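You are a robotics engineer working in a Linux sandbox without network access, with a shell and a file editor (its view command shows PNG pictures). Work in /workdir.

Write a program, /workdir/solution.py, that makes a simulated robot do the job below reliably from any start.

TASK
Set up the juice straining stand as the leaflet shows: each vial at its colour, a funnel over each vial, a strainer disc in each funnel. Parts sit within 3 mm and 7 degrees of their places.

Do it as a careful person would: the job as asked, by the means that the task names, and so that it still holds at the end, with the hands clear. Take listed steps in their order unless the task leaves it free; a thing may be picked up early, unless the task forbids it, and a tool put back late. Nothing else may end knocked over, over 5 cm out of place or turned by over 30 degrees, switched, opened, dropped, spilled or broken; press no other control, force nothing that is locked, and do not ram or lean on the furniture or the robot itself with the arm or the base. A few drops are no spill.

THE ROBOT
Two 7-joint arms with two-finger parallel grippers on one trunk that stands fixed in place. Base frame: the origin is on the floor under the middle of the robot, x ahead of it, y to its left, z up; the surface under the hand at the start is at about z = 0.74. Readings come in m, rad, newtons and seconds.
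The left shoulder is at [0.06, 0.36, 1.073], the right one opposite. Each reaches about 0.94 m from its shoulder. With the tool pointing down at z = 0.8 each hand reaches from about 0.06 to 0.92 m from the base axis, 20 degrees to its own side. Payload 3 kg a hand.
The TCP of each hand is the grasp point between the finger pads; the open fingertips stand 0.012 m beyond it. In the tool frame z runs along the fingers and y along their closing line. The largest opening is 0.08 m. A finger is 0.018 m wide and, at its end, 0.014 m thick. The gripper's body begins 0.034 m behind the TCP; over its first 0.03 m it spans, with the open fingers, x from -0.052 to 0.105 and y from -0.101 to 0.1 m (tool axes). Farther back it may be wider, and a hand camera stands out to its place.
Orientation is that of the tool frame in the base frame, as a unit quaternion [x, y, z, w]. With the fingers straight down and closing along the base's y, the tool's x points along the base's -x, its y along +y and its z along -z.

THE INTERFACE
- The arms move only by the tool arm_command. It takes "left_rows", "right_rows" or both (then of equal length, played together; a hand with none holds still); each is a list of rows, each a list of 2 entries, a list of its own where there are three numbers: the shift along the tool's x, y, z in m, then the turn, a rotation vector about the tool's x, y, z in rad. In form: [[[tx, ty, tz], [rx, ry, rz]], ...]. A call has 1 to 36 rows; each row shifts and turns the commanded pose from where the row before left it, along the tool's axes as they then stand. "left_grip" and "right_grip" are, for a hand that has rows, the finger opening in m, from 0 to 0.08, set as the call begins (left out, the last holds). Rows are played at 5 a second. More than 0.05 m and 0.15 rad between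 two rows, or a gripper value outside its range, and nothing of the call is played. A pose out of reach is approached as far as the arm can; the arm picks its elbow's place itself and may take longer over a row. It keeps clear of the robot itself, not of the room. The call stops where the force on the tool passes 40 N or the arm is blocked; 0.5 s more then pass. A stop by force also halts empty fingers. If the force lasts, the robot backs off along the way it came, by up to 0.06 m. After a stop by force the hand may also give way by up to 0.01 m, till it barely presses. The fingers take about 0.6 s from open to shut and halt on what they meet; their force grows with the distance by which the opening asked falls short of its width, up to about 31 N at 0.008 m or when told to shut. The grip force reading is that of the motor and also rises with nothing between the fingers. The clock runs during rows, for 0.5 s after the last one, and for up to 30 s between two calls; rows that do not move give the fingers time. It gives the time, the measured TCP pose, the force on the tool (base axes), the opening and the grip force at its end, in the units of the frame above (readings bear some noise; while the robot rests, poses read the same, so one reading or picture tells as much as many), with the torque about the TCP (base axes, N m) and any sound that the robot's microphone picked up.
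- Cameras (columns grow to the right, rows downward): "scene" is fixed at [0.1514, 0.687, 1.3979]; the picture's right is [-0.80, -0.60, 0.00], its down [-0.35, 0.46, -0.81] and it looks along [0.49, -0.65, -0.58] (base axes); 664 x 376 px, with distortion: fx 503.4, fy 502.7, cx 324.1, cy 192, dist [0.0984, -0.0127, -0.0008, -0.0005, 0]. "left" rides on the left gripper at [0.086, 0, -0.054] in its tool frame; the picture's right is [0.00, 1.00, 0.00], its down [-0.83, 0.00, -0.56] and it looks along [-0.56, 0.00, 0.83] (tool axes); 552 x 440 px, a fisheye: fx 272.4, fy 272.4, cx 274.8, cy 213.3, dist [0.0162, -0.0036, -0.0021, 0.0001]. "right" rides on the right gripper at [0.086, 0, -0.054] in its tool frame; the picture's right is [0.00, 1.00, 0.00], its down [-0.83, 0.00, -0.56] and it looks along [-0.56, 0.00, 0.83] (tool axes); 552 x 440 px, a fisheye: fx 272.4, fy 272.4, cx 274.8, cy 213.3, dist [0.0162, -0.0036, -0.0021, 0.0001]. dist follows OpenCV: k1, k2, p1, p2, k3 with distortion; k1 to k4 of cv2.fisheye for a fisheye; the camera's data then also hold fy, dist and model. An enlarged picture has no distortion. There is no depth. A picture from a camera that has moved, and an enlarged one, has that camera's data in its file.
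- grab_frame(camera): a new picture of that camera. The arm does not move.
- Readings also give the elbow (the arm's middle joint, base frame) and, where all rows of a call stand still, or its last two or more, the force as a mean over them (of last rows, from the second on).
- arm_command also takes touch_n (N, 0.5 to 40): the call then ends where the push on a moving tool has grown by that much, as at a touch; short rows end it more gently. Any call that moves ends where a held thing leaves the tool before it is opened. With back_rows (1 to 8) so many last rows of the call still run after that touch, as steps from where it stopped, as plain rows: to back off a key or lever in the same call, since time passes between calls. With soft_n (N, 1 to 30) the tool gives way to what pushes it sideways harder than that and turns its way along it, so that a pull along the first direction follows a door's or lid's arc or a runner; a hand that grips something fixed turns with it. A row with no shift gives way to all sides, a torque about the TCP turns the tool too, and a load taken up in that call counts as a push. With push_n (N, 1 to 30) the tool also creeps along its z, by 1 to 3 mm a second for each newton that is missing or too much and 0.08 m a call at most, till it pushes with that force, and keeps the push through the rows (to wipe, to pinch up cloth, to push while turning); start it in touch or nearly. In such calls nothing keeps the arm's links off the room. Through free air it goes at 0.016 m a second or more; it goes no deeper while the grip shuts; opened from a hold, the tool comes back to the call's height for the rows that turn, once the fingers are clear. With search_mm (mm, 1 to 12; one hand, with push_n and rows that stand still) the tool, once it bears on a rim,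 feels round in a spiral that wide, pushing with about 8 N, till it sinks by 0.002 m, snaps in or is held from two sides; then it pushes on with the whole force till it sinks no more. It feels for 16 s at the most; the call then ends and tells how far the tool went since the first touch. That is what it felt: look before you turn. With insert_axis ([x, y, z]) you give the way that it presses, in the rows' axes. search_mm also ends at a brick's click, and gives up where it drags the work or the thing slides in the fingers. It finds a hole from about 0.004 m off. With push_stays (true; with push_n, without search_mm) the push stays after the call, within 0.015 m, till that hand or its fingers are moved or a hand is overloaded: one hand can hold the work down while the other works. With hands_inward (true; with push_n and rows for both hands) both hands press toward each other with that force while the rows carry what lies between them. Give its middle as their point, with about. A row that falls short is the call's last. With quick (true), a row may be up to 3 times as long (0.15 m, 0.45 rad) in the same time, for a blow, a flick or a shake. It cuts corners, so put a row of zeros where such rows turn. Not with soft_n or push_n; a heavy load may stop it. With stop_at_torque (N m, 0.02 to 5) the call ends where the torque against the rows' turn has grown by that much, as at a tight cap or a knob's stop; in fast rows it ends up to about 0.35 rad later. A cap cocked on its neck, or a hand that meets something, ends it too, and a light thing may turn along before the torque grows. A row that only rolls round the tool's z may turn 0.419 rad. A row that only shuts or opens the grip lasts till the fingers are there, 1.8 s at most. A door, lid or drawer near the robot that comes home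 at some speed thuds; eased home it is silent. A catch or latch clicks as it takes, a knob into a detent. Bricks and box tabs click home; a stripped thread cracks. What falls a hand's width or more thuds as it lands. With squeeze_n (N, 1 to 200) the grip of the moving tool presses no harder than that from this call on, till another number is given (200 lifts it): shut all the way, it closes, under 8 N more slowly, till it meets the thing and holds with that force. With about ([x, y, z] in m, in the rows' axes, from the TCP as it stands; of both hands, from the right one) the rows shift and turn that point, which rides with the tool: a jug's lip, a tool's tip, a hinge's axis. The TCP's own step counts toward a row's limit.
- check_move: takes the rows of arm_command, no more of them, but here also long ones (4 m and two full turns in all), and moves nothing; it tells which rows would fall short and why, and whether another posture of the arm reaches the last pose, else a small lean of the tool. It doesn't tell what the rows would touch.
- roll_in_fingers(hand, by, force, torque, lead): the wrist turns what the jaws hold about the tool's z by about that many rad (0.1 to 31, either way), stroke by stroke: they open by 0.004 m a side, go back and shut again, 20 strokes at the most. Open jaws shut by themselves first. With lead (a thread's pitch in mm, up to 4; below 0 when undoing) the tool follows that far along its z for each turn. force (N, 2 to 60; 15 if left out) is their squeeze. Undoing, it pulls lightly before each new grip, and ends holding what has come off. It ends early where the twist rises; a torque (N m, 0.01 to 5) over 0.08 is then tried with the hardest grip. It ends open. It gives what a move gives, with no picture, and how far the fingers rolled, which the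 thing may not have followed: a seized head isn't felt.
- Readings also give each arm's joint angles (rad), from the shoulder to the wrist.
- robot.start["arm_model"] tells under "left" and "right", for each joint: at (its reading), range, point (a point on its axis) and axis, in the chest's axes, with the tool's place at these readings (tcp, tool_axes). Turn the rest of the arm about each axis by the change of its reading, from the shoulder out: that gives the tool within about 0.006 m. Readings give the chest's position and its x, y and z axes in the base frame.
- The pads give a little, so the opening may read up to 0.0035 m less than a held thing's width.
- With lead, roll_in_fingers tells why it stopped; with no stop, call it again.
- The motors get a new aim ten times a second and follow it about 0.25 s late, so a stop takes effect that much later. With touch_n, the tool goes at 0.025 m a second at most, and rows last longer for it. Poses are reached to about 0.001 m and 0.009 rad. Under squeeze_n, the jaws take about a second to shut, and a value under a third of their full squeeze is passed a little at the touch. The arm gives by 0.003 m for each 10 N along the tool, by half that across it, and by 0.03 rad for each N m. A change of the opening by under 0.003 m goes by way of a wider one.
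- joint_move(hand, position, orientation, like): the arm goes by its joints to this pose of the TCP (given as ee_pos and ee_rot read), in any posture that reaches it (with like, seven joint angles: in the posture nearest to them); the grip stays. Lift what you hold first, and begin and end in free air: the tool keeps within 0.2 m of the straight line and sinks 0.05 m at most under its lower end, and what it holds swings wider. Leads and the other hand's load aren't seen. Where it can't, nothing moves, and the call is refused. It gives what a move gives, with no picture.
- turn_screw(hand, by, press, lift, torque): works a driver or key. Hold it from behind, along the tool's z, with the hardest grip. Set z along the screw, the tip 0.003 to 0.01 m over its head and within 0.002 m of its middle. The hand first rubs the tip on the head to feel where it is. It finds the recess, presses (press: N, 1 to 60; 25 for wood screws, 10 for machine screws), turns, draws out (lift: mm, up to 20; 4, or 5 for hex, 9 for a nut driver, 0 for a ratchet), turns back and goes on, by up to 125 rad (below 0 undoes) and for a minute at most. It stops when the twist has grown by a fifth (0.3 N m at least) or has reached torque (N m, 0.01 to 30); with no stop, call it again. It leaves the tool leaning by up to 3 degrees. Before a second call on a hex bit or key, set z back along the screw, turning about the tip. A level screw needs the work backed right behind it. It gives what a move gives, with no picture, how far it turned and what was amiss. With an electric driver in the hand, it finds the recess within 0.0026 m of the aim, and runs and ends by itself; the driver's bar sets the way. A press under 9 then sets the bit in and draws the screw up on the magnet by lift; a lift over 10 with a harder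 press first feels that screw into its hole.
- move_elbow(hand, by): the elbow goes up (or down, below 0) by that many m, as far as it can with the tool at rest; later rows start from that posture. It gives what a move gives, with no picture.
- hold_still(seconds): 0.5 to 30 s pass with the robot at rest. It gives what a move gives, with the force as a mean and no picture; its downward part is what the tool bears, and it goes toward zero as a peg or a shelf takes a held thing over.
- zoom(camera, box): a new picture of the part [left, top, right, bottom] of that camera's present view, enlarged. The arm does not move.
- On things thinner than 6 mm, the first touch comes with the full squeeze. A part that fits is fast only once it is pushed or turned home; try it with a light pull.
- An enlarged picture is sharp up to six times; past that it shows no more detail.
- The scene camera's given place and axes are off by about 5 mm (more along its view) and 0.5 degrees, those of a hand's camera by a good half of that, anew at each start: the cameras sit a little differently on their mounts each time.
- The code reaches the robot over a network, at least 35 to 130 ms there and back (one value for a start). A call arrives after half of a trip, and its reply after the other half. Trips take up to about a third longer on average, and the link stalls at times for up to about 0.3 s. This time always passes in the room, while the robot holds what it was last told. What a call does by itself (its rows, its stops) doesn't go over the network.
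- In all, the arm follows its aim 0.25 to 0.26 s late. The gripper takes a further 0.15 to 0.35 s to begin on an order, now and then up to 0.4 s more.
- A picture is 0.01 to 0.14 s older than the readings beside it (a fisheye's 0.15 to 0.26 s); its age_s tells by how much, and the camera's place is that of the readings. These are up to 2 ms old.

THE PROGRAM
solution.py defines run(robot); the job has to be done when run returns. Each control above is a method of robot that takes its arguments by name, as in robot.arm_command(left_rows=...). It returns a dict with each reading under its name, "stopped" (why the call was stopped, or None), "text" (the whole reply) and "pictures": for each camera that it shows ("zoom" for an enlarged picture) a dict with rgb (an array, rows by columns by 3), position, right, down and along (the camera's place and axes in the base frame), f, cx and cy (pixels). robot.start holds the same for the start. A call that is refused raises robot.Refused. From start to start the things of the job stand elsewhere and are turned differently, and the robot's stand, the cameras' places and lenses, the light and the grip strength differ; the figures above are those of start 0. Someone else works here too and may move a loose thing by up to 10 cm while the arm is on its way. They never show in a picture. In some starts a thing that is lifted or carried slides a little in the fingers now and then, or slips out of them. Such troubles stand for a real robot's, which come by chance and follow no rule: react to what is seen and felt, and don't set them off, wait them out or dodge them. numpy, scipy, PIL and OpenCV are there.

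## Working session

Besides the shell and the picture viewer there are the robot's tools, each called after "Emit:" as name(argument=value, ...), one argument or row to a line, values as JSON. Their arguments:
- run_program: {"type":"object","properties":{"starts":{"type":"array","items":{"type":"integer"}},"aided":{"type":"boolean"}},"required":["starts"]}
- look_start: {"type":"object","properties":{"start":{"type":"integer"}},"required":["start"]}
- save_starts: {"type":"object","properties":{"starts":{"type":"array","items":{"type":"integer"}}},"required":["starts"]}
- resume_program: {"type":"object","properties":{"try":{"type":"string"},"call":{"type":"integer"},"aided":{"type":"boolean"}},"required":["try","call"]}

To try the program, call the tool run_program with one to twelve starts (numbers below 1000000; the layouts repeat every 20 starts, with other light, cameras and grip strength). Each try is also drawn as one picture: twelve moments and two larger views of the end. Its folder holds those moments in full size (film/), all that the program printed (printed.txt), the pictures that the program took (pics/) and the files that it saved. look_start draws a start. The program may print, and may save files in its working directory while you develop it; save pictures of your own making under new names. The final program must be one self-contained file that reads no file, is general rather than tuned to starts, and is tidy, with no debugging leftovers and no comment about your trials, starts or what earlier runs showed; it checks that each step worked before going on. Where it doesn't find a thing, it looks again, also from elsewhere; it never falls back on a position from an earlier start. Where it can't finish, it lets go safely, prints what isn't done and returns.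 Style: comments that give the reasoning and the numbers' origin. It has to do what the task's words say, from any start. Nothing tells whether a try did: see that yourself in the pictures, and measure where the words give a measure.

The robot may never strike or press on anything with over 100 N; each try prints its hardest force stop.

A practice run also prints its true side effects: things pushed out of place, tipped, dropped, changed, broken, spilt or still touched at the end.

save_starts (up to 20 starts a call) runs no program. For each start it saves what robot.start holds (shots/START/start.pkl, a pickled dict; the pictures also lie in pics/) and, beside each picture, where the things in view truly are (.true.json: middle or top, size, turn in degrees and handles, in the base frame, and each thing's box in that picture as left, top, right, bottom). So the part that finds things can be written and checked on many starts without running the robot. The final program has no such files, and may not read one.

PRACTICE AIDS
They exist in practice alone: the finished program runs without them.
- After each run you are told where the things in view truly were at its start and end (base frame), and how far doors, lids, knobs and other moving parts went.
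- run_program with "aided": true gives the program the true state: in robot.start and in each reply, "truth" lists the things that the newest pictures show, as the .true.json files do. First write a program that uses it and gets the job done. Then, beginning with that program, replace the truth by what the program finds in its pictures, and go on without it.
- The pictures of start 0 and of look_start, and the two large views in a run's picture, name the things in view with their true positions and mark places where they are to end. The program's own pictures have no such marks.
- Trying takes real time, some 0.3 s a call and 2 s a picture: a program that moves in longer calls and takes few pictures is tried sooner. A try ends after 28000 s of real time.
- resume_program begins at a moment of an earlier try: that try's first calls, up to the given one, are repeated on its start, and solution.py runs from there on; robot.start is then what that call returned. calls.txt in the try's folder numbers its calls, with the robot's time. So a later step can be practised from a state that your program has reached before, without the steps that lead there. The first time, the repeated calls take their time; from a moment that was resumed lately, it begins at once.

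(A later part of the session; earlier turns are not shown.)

View /workdir/view/s0_scene.png

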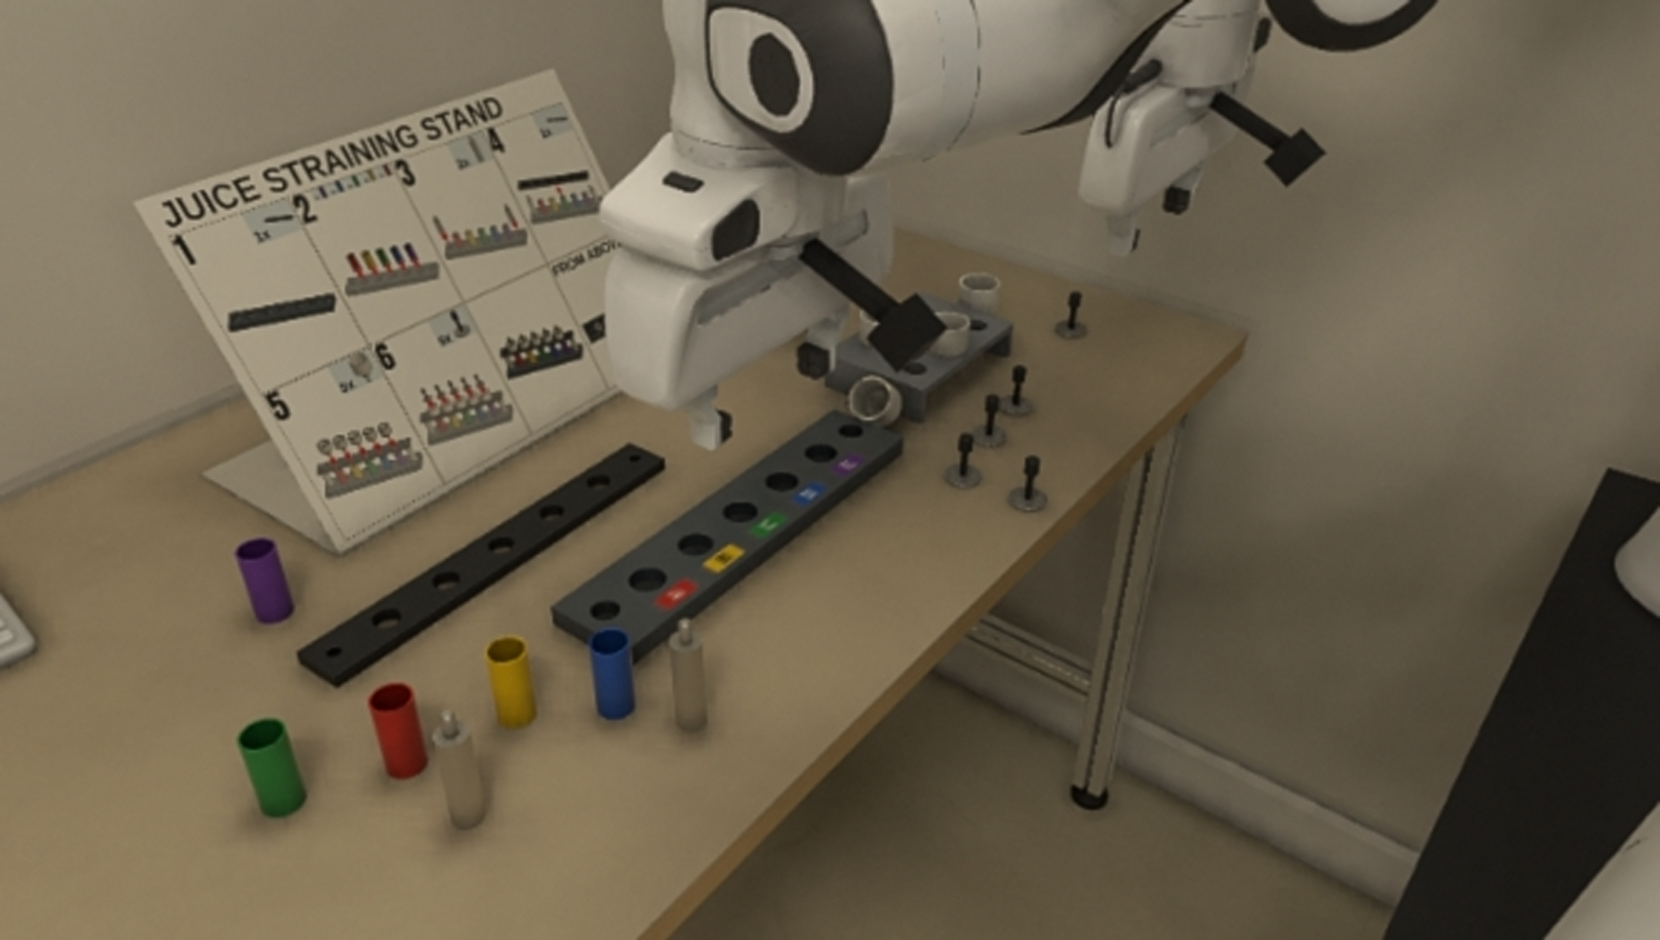

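View /workdir/view/all0.png

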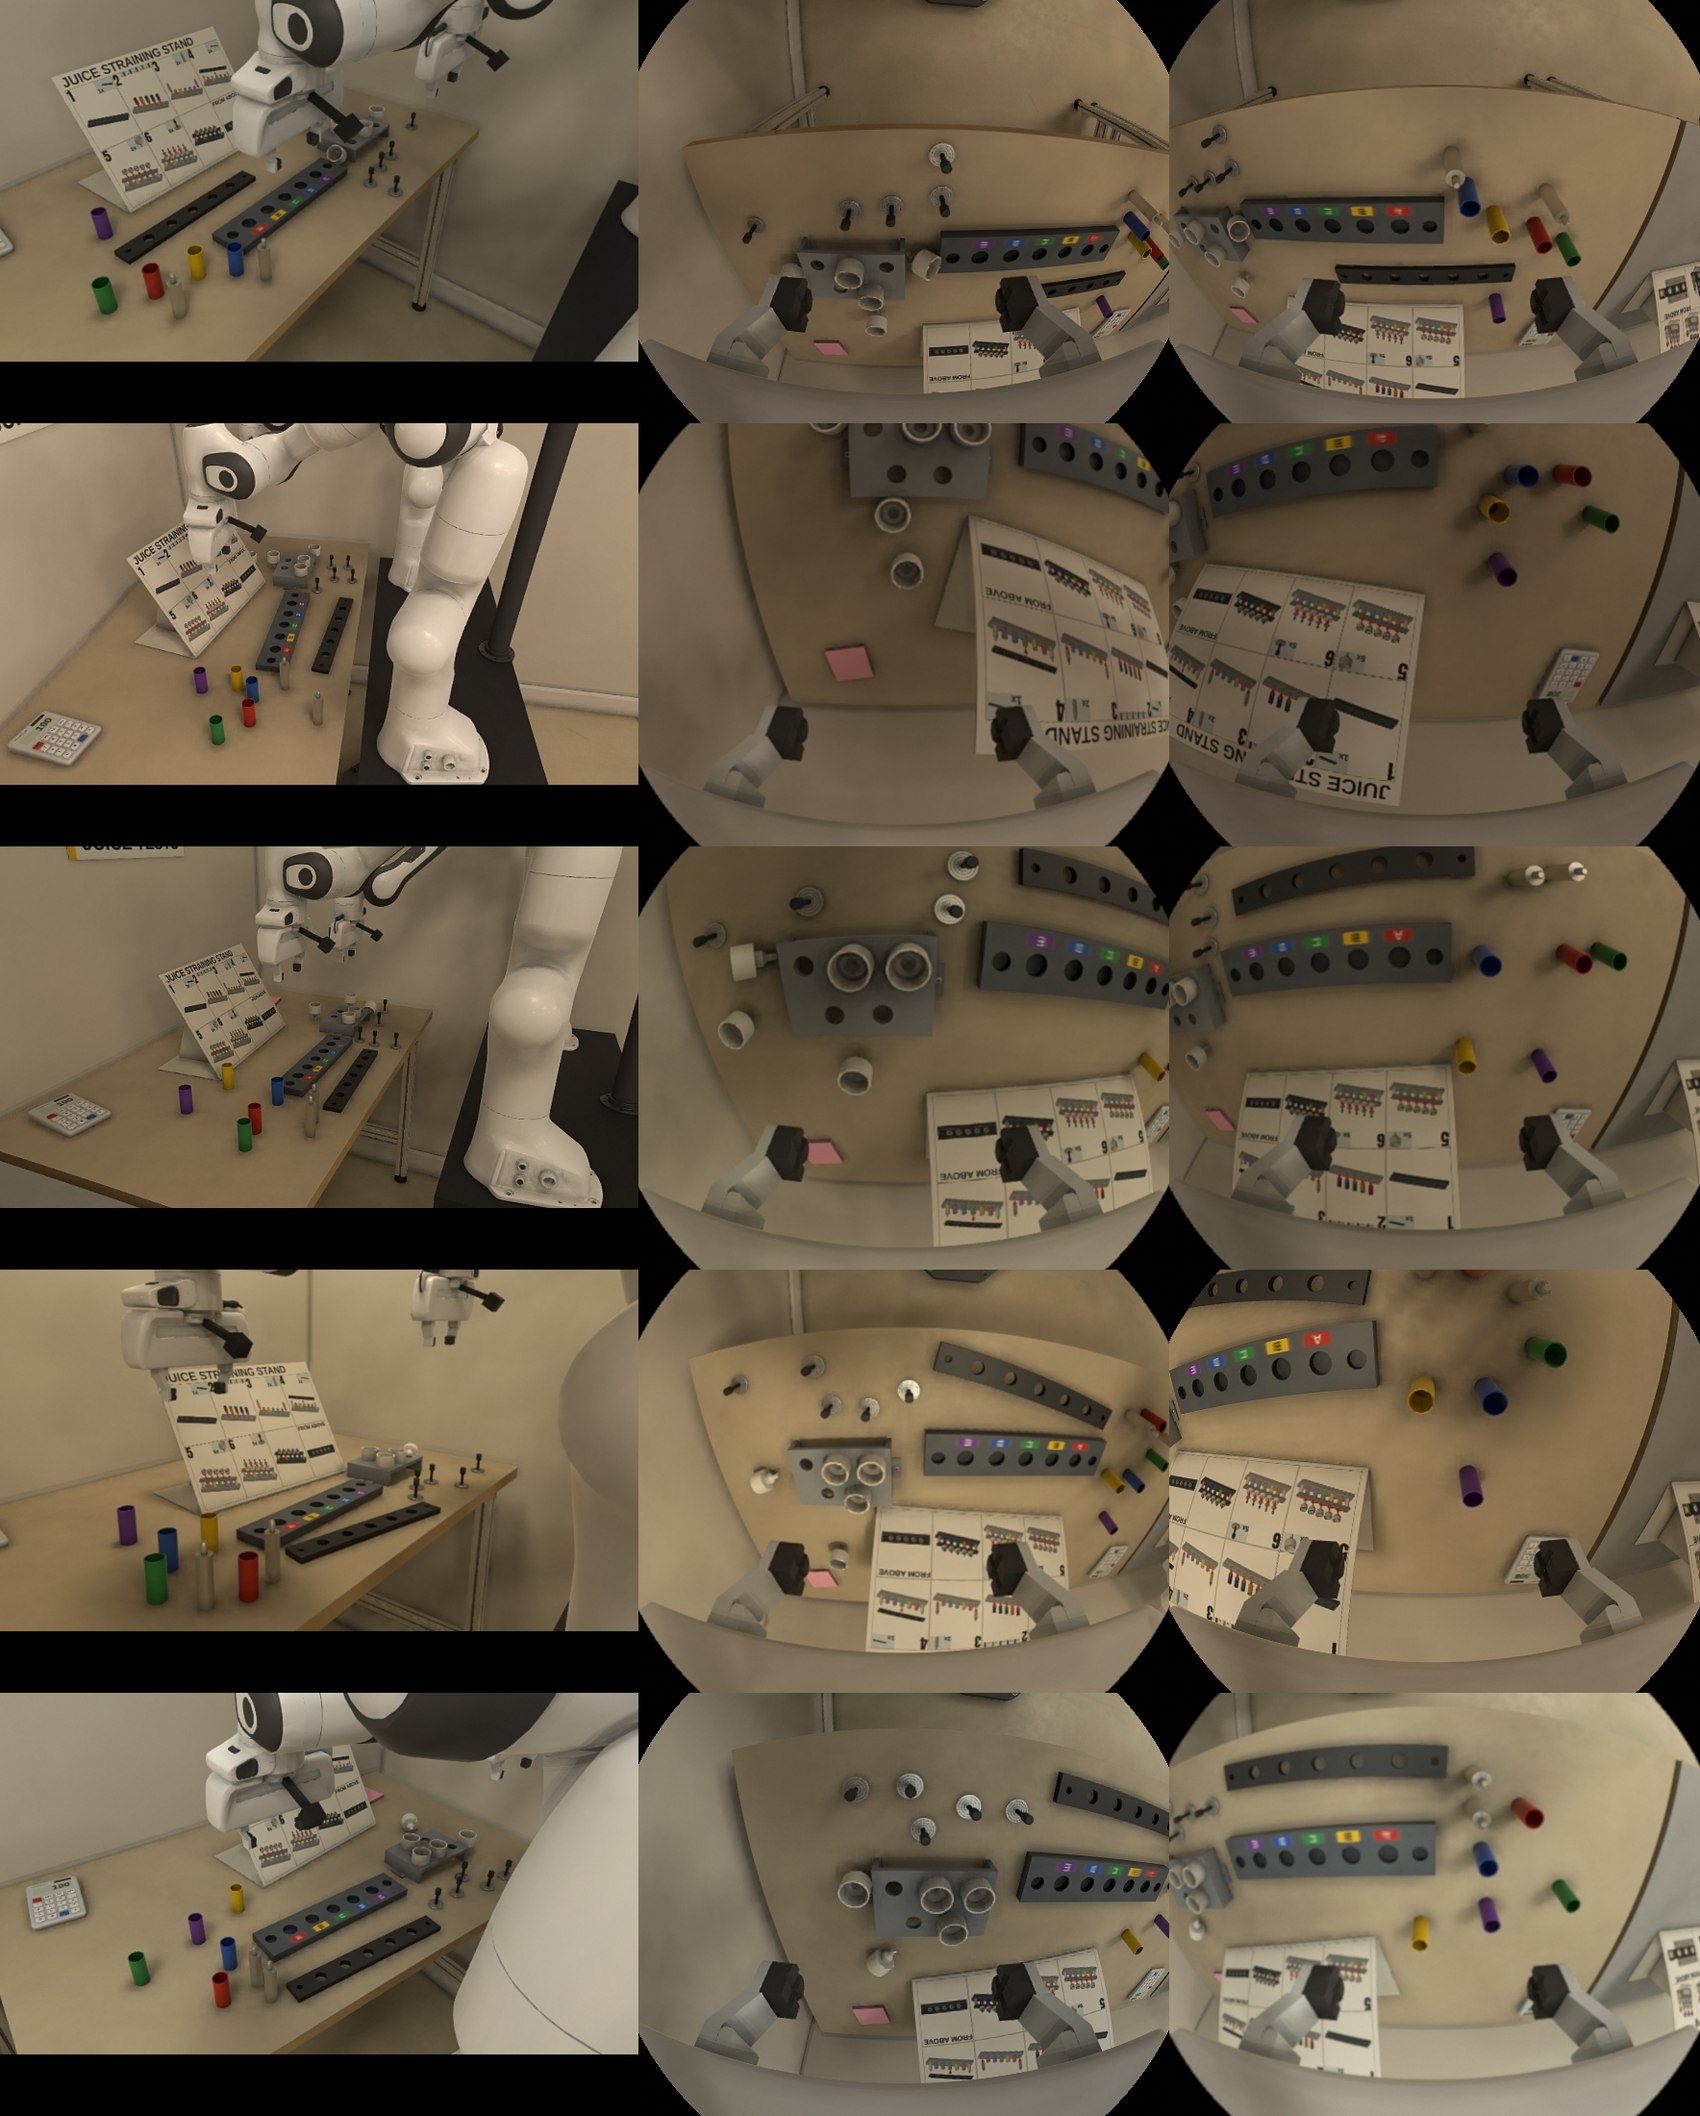

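```bash
cd /workdir; cat > truth.py <<'E'
import json,pickle
def truth(s):
    out={}
    for c in ['scene','left','right']:
        for t in json.load(open(f'/workdir/shots/{s}/pics/000_{c}.true.json'))['things']:
            out[(t['name'],tuple(t['centre']))]=t
    return sorted(out.values(),key=lambda t:t['name'])
if __name__=='__main__':
    for s in range(20):
        d=pickle.load(open(f'shots/{s}/start.pkl','rb'))
        T=truth(s)
        print('==',s,d['left_ee_pos'],d['right_ee_pos'],'scene',d['pictures']['scene']['position'],d['chest position'],len(T))
        g={}
        for t in T:
            n=t['name']
            x=f"({t['centre'][0]:.3f},{t['centre'][1]:.3f}"
            if n=='filter funnel': x+=f",{t['centre'][2]:.3f} t{t['tilt']} y{t['yaw']:.0f}"
            elif n=='bridge bar': x+=f",{t['centre'][2]:.3f} y{t['yaw']:.0f} {t['size']}"
            elif t['tilt']: x+=f" TILT{t['tilt']}"
            g.setdefault('vial' if 'vial' in n else n,[]).append(x+')')
        for k,v in g.items(): print('  ',k[:8],''.join(v))
E
python3 truth.py
```

```text
== 0 [0.5413, 0.2164, 1.0232] [0.4921, -0.1875, 1.0011] scene [0.1514 0.687  1.3979] [0.0002, -0.0001, 1.073] 16
   vial (0.647,0.261)(0.757,0.450)(0.925,0.346)(0.720,0.383)(0.696,0.309)
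   bridge b (0.842,0.195,0.746 y-89 [0.348, 0.044, 0.012])
   filter f (0.713,-0.161,0.761 t48 y13)(0.710,-0.270,0.778 t0 y-90)(0.740,-0.380,0.768 t0 y29)(0.770,-0.242,0.778 t0 y-90)
   pillar (0.595,0.239)(0.653,0.388)
   strainer (0.603,-0.134)(0.539,-0.137)(0.657,-0.439)(0.618,-0.205)
== 1 [0.5099, 0.1729, 1.0517] [0.5561, -0.3429, 1.0612] scene [0.1625 1.0817 1.5566] [0.0, -0.0001, 1.0731] 16
   vial (0.424,0.282)(0.465,0.410)(0.553,0.270)(0.412,0.353)(0.470,0.250)
   bridge b (0.268,-0.011,0.746 y-95 [0.348, 0.044, 0.012])
   filter f (0.410,-0.264,0.778 t0 y-90)(0.410,-0.320,0.778 t0 y-90)(0.392,-0.427,0.768 t0 y117)(0.597,-0.335,0.768 t0 y9)
   pillar (0.359,0.229)(0.263,0.326)
   strainer (0.352,-0.231)(0.306,-0.309)(0.327,-0.394)(0.246,-0.308)
== 2 [0.5621, 0.2513, 1.0438] [0.5759, -0.1696, 0.9912] scene [0.0781 1.214  1.324 ] [0.0001, -0.0, 1.073] 16
   vial (0.559,0.323)(0.535,0.508)(0.730,0.440)(0.547,0.448)(0.708,0.304)
   bridge b (0.437,0.133,0.746 y-87 [0.348, 0.044, 0.012])
   filter f (0.560,-0.164,0.778 t0 y-90)(0.560,-0.220,0.778 t0 y-90)(0.550,-0.349,0.758 t58 y-101)(0.705,-0.231,0.768 t0 y70)
   pillar (0.449,0.362)(0.434,0.413)
   strainer (0.455,-0.106)(0.505,-0.119)(0.511,-0.413)(0.392,-0.116)
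== 3 [0.6457, 0.248, 1.0088] [0.4789, -0.2193, 1.0728] scene [0.0684 0.7053 1.1046] [0.0001, 0.0001, 1.073] 16
   vial (0.651,0.311)(0.593,0.371)(0.780,0.297)(0.500,0.292)(0.650,0.233)
   bridge b (0.485,0.002,0.746 y77 [0.348, 0.044, 0.012])
   filter f (0.610,-0.264,0.778 t0 y-90)(0.610,-0.320,0.778 t0 y-90)(0.652,-0.471,0.761 t90 y-160)(0.670,-0.292,0.778 t0 y-90)
   pillar (0.507,0.237)(0.529,0.342)
   strainer (0.501,-0.208)(0.529,-0.270)(0.471,-0.490)(0.522,-0.329)
== 4 [0.54, 0.2272, 1.0477] [0.503, -0.3159, 1.0235] scene [-0.0081  0.5725  1.4244] [0.0, 0.0, 1.0729] 16
   vial (0.611,0.299)(0.673,0.445)(0.710,0.316)(0.540,0.351)(0.748,0.205)
   bridge b (0.472,0.071,0.746 y-93 [0.348, 0.044, 0.012])
   filter f (0.610,-0.214,0.778 t0 y-90)(0.610,-0.270,0.778 t0 y-90)(0.608,-0.378,0.768 t0 y132)(0.670,-0.242,0.778 t0 y-90)
   pillar (0.496,0.279)(0.542,0.282)
   strainer (0.505,-0.159)(0.538,-0.287)(0.482,-0.374)(0.504,-0.228)
== 5 [0.5096, 0.2685, 1.0892] [0.5159, -0.2526, 1.0207] scene [0.3157 0.8695 1.2187] [0.0, 0.0001, 1.0731] 16
   vial (0.575,0.279)(0.499,0.359)(0.706,0.245)(0.670,0.412)(0.639,0.250)
   bridge b (0.422,0.084,0.746 y77 [0.348, 0.044, 0.012])
   filter f (0.560,-0.214,0.778 t0 y-90)(0.560,-0.270,0.778 t0 y-90)(0.613,-0.384,0.768 t0 y42)(0.709,-0.160,0.768 t0 y-78)
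   pillar (0.460,0.305)(0.390,0.342)
   strainer (0.456,-0.134)(0.481,-0.228)(0.501,-0.301)(0.399,-0.202)
== 6 [0.6332, 0.1615, 1.0704] [0.4925, -0.2869, 1.0097] scene [0.3699 0.7006 1.5238] [0.0, -0.0, 1.0731] 16
   vial (0.498,0.293)(0.548,0.356)(0.639,0.423)(0.643,0.251)(0.569,0.289)
   bridge b (0.436,0.080,0.746 y-97 [0.348, 0.044, 0.012])
   filter f (0.560,-0.214,0.778 t0 y-90)(0.560,-0.270,0.778 t0 y-90)(0.575,-0.387,0.768 t0 y120)(0.726,-0.193,0.768 t0 y-177)
   pillar (0.439,0.294)(0.441,0.380)
   strainer (0.492,-0.182)(0.503,-0.251)(0.464,-0.308)(0.402,-0.135)
== 7 [0.5657, 0.286, 1.0212] [0.6289, -0.261, 1.0053] scene [0.0118 0.7258 1.255 ] [-0.0, 0.0, 1.073] 16
   vial (0.586,0.371)(0.506,0.447)(0.668,0.468)(0.722,0.506)(0.672,0.327)
   bridge b (0.501,0.107,0.746 y-88 [0.348, 0.044, 0.012])
   filter f (0.610,-0.164,0.778 t0 y-90)(0.610,-0.220,0.778 t0 y-90)(0.610,-0.276,0.778 t0 y-90)(0.670,-0.192,0.778 t0 y-90)
   pillar (0.537,0.395)(0.470,0.351)
   strainer (0.521,-0.143)(0.537,-0.252)(0.497,-0.393)(0.451,-0.226)
== 8 [0.5032, 0.2327, 1.0609] [0.5098, -0.2682, 1.082] scene [0.3048 0.9228 1.1041] [-0.0001, -0.0, 1.0731] 16
   vial (0.479,0.323)(0.684,0.421)(0.664,0.230)(0.620,0.291)(0.607,0.343)
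   bridge b (0.443,0.054,0.746 y-99 [0.348, 0.044, 0.012])
   filter f (0.560,-0.214,0.778 t0 y-90)(0.560,-0.270,0.778 t0 y-90)(0.619,-0.435,0.768 t0 y50)(0.684,-0.246,0.768 t0 y-108)
   pillar (0.402,0.282)(0.451,0.405)
   strainer (0.489,-0.182)(0.447,-0.279)(0.446,-0.381)(0.426,-0.159)
== 9 [0.5446, 0.2353, 1.0579] [0.5829, -0.247, 1.0807] scene [0.3549 0.9095 1.2065] [-0.0, 0.0001, 1.0731] 16
   vial (0.561,0.293)(0.456,0.415)(0.691,0.449)(0.626,0.286)(0.728,0.183)
   bridge b (0.473,0.071,0.746 y-84 [0.348, 0.044, 0.012])
   filter f (0.610,-0.214,0.778 t0 y-90)(0.610,-0.270,0.778 t0 y-90)(0.621,-0.420,0.768 t0 y-105)(0.670,-0.242,0.778 t0 y-90)
   pillar (0.484,0.305)(0.526,0.409)
   strainer (0.518,-0.181)(0.549,-0.257)(0.510,-0.404)(0.464,-0.189)
== 10 [0.5048, 0.2252, 1.0317] [0.5492, -0.1499, 1.0462] scene [0.6513 0.794  1.4966] [0.0001, 0.0001, 1.0731] 16
   vial (0.586,0.322)(0.576,0.455)(0.660,0.467)(0.521,0.468)(0.736,0.315)
   bridge b (0.540,0.113,0.746 y-90 [0.348, 0.044, 0.012])
   filter f (0.660,-0.164,0.778 t0 y-90)(0.660,-0.220,0.778 t0 y-90)(0.660,-0.276,0.778 t0 y-90)(0.851,-0.093,0.768 t0 y133)
   pillar (0.612,0.395)(0.656,0.351)
   strainer (0.579,-0.141)(0.555,-0.236)(0.663,-0.402)(0.492,-0.236)
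== 11 [0.4713, 0.2026, 1.0865] [0.5944, -0.2722, 1.0829] scene [0.4914 0.5552 1.634 ] [0.0001, -0.0001, 1.0729] 16
   vial (0.689,0.360)(0.563,0.402)(0.648,0.416)(0.611,0.326)(0.759,0.252)
   bridge b (0.511,0.079,0.746 y-91 [0.348, 0.044, 0.012])
   filter f (0.660,-0.214,0.778 t0 y-90)(0.660,-0.270,0.778 t0 y-90)(0.629,-0.402,0.768 t0 y54)(0.821,-0.273,0.768 t0 y20)
   pillar (0.649,0.261)(0.485,0.315)
   strainer (0.566,-0.192)(0.600,-0.275)(0.552,-0.400)(0.533,-0.129)
== 12 [0.6049, 0.2278, 1.021] [0.5266, -0.3124, 1.0348] scene [0.1605 1.0458 1.6204] [0.0002, -0.0, 1.0731] 16
   vial (0.693,0.270)(0.548,0.480)(0.580,0.310)(0.600,0.377)(0.724,0.223)
   bridge b (0.467,0.045,0.746 y-95 [0.348, 0.044, 0.012])
   filter f (0.610,-0.214,0.778 t0 y-90)(0.610,-0.270,0.778 t0 y-90)(0.610,-0.326,0.778 t0 y-90)(0.801,-0.216,0.768 t0 y-124)
   pillar (0.516,0.292)(0.444,0.340)
   strainer (0.555,-0.195)(0.552,-0.280)(0.457,-0.349)(0.451,-0.213)
== 13 [0.5508, 0.1808, 1.0774] [0.5005, -0.1737, 1.0837] scene [0.0057 0.6691 1.4768] [0.0001, -0.0002, 1.0728] 16
   vial (0.514,0.283)(0.678,0.567)(0.678,0.344)(0.624,0.385)(0.689,0.280)
   bridge b (0.770,0.162,0.746 y-92 [0.348, 0.044, 0.012])
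   filter f (0.656,-0.162,0.761 t48 y6)(0.660,-0.270,0.778 t0 y-90)(0.706,-0.407,0.768 t0 y92)(0.773,-0.205,0.757 t59 y-88)
   pillar (0.572,0.217)(0.498,0.354)
   strainer (0.549,-0.085)(0.518,-0.145)(0.604,-0.363)(0.542,-0.234)
== 14 [0.5056, 0.2478, 1.0394] [0.546, -0.1695, 1.0653] scene [0.2996 0.3347 1.7995] [0.0002, 0.0001, 1.0731] 16
   vial (0.522,0.334)(0.558,0.450)(0.703,0.375)(0.493,0.388)(0.614,0.245)
   bridge b (0.364,0.128,0.746 y-85 [0.348, 0.044, 0.012])
   filter f (0.510,-0.164,0.778 t0 y-90)(0.444,-0.289,0.768 t0 y33)(0.416,-0.401,0.768 t0 y72)(0.570,-0.192,0.778 t0 y-90)
   pillar (0.399,0.360)(0.393,0.451)
   strainer (0.428,-0.124)(0.416,-0.204)(0.379,-0.316)(0.355,-0.186)
== 15 [0.5745, 0.2017, 1.0811] [0.4675, -0.2323, 1.0037] scene [-0.0799  1.6533  2.2121] [-0.0, -0.0, 1.0731] 16
   vial (0.523,0.287)(0.647,0.473)(0.893,0.251)(0.648,0.403)(0.766,0.188)
   bridge b (0.524,0.080,0.746 y-92 [0.348, 0.044, 0.012])
   filter f (0.660,-0.164,0.778 t0 y-90)(0.660,-0.220,0.778 t0 y-90)(0.660,-0.276,0.778 t0 y-90)(0.720,-0.192,0.778 t0 y-90)
   pillar (0.525,0.338)(0.674,0.341)
   strainer (0.590,-0.126)(0.596,-0.202)(0.652,-0.414)(0.527,-0.183)
== 16 [0.6126, 0.2717, 1.064] [0.6049, -0.2714, 1.0669] scene [0.0555 0.5942 1.4659] [0.0001, 0.0001, 1.0728] 16
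   vial (0.585,0.396)(0.663,0.480)(0.798,0.392)(0.663,0.362)(0.709,0.252)
   bridge b (0.458,0.057,0.746 y-90 [0.348, 0.044, 0.012])
   filter f (0.610,-0.164,0.778 t0 y-90)(0.610,-0.220,0.778 t0 y-90)(0.650,-0.375,0.761 t90 y178)(0.758,-0.163,0.768 t0 y-76)
   pillar (0.518,0.311)(0.485,0.368)
   strainer (0.556,-0.114)(0.505,-0.227)(0.561,-0.323)(0.471,-0.169)
== 17 [0.6711, 0.1951, 1.0771] [0.5769, -0.2215, 1.0888] scene [0.171  0.6173 1.439 ] [0.0, -0.0, 1.073] 16
   vial (0.585,0.342)(0.452,0.366)(0.669,0.275)(0.526,0.348)(0.677,0.211)
   bridge b (0.458,0.030,0.746 y-92 [0.348, 0.044, 0.012])
   filter f (0.560,-0.214,0.778 t0 y-90)(0.560,-0.270,0.778 t0 y-90)(0.560,-0.326,0.778 t0 y-90)(0.673,-0.140,0.768 t0 y-123)
   pillar (0.441,0.277)(0.489,0.233)
   strainer (0.426,-0.217)(0.496,-0.254)(0.474,-0.341)(0.370,-0.070)
== 18 [0.621, 0.2454, 1.0202] [0.5414, -0.2175, 1.0129] scene [0.389  0.3205 1.7922] [0.0001, 0.0, 1.0731] 16
   vial (0.539,0.349)(0.501,0.476)(0.683,0.425)(0.453,0.252)(0.749,0.238)
   bridge b (0.517,0.061,0.746 y-92 [0.348, 0.044, 0.012])
   filter f (0.610,-0.214,0.778 t0 y-90)(0.610,-0.270,0.778 t0 y-90)(0.564,-0.401,0.768 t0 y144)(0.670,-0.242,0.778 t0 y-90)
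   pillar (0.454,0.313)(0.492,0.367)
   strainer (0.496,-0.192)(0.505,-0.261)(0.530,-0.321)(0.428,-0.024)
== 19 [0.5938, 0.3225, 1.0443] [0.6198, -0.2608, 1.082] scene [0.1455 0.7042 1.3854] [0.0001, -0.0001, 1.073] 16
   vial (0.658,0.351)(0.639,0.474)(0.678,0.419)(0.723,0.348)(0.767,0.260)
   bridge b (0.535,0.124,0.746 y-92 [0.348, 0.044, 0.012])
   filter f (0.642,-0.111,0.761 t48 y71)(0.660,-0.220,0.778 t0 y-90)(0.660,-0.276,0.778 t0 y-90)(0.865,-0.179,0.768 t0 y-175)
   pillar (0.584,0.391)(0.562,0.437)
   strainer (0.579,-0.110)(0.576,-0.164)(0.624,-0.388)(0.511,-0.143)
```

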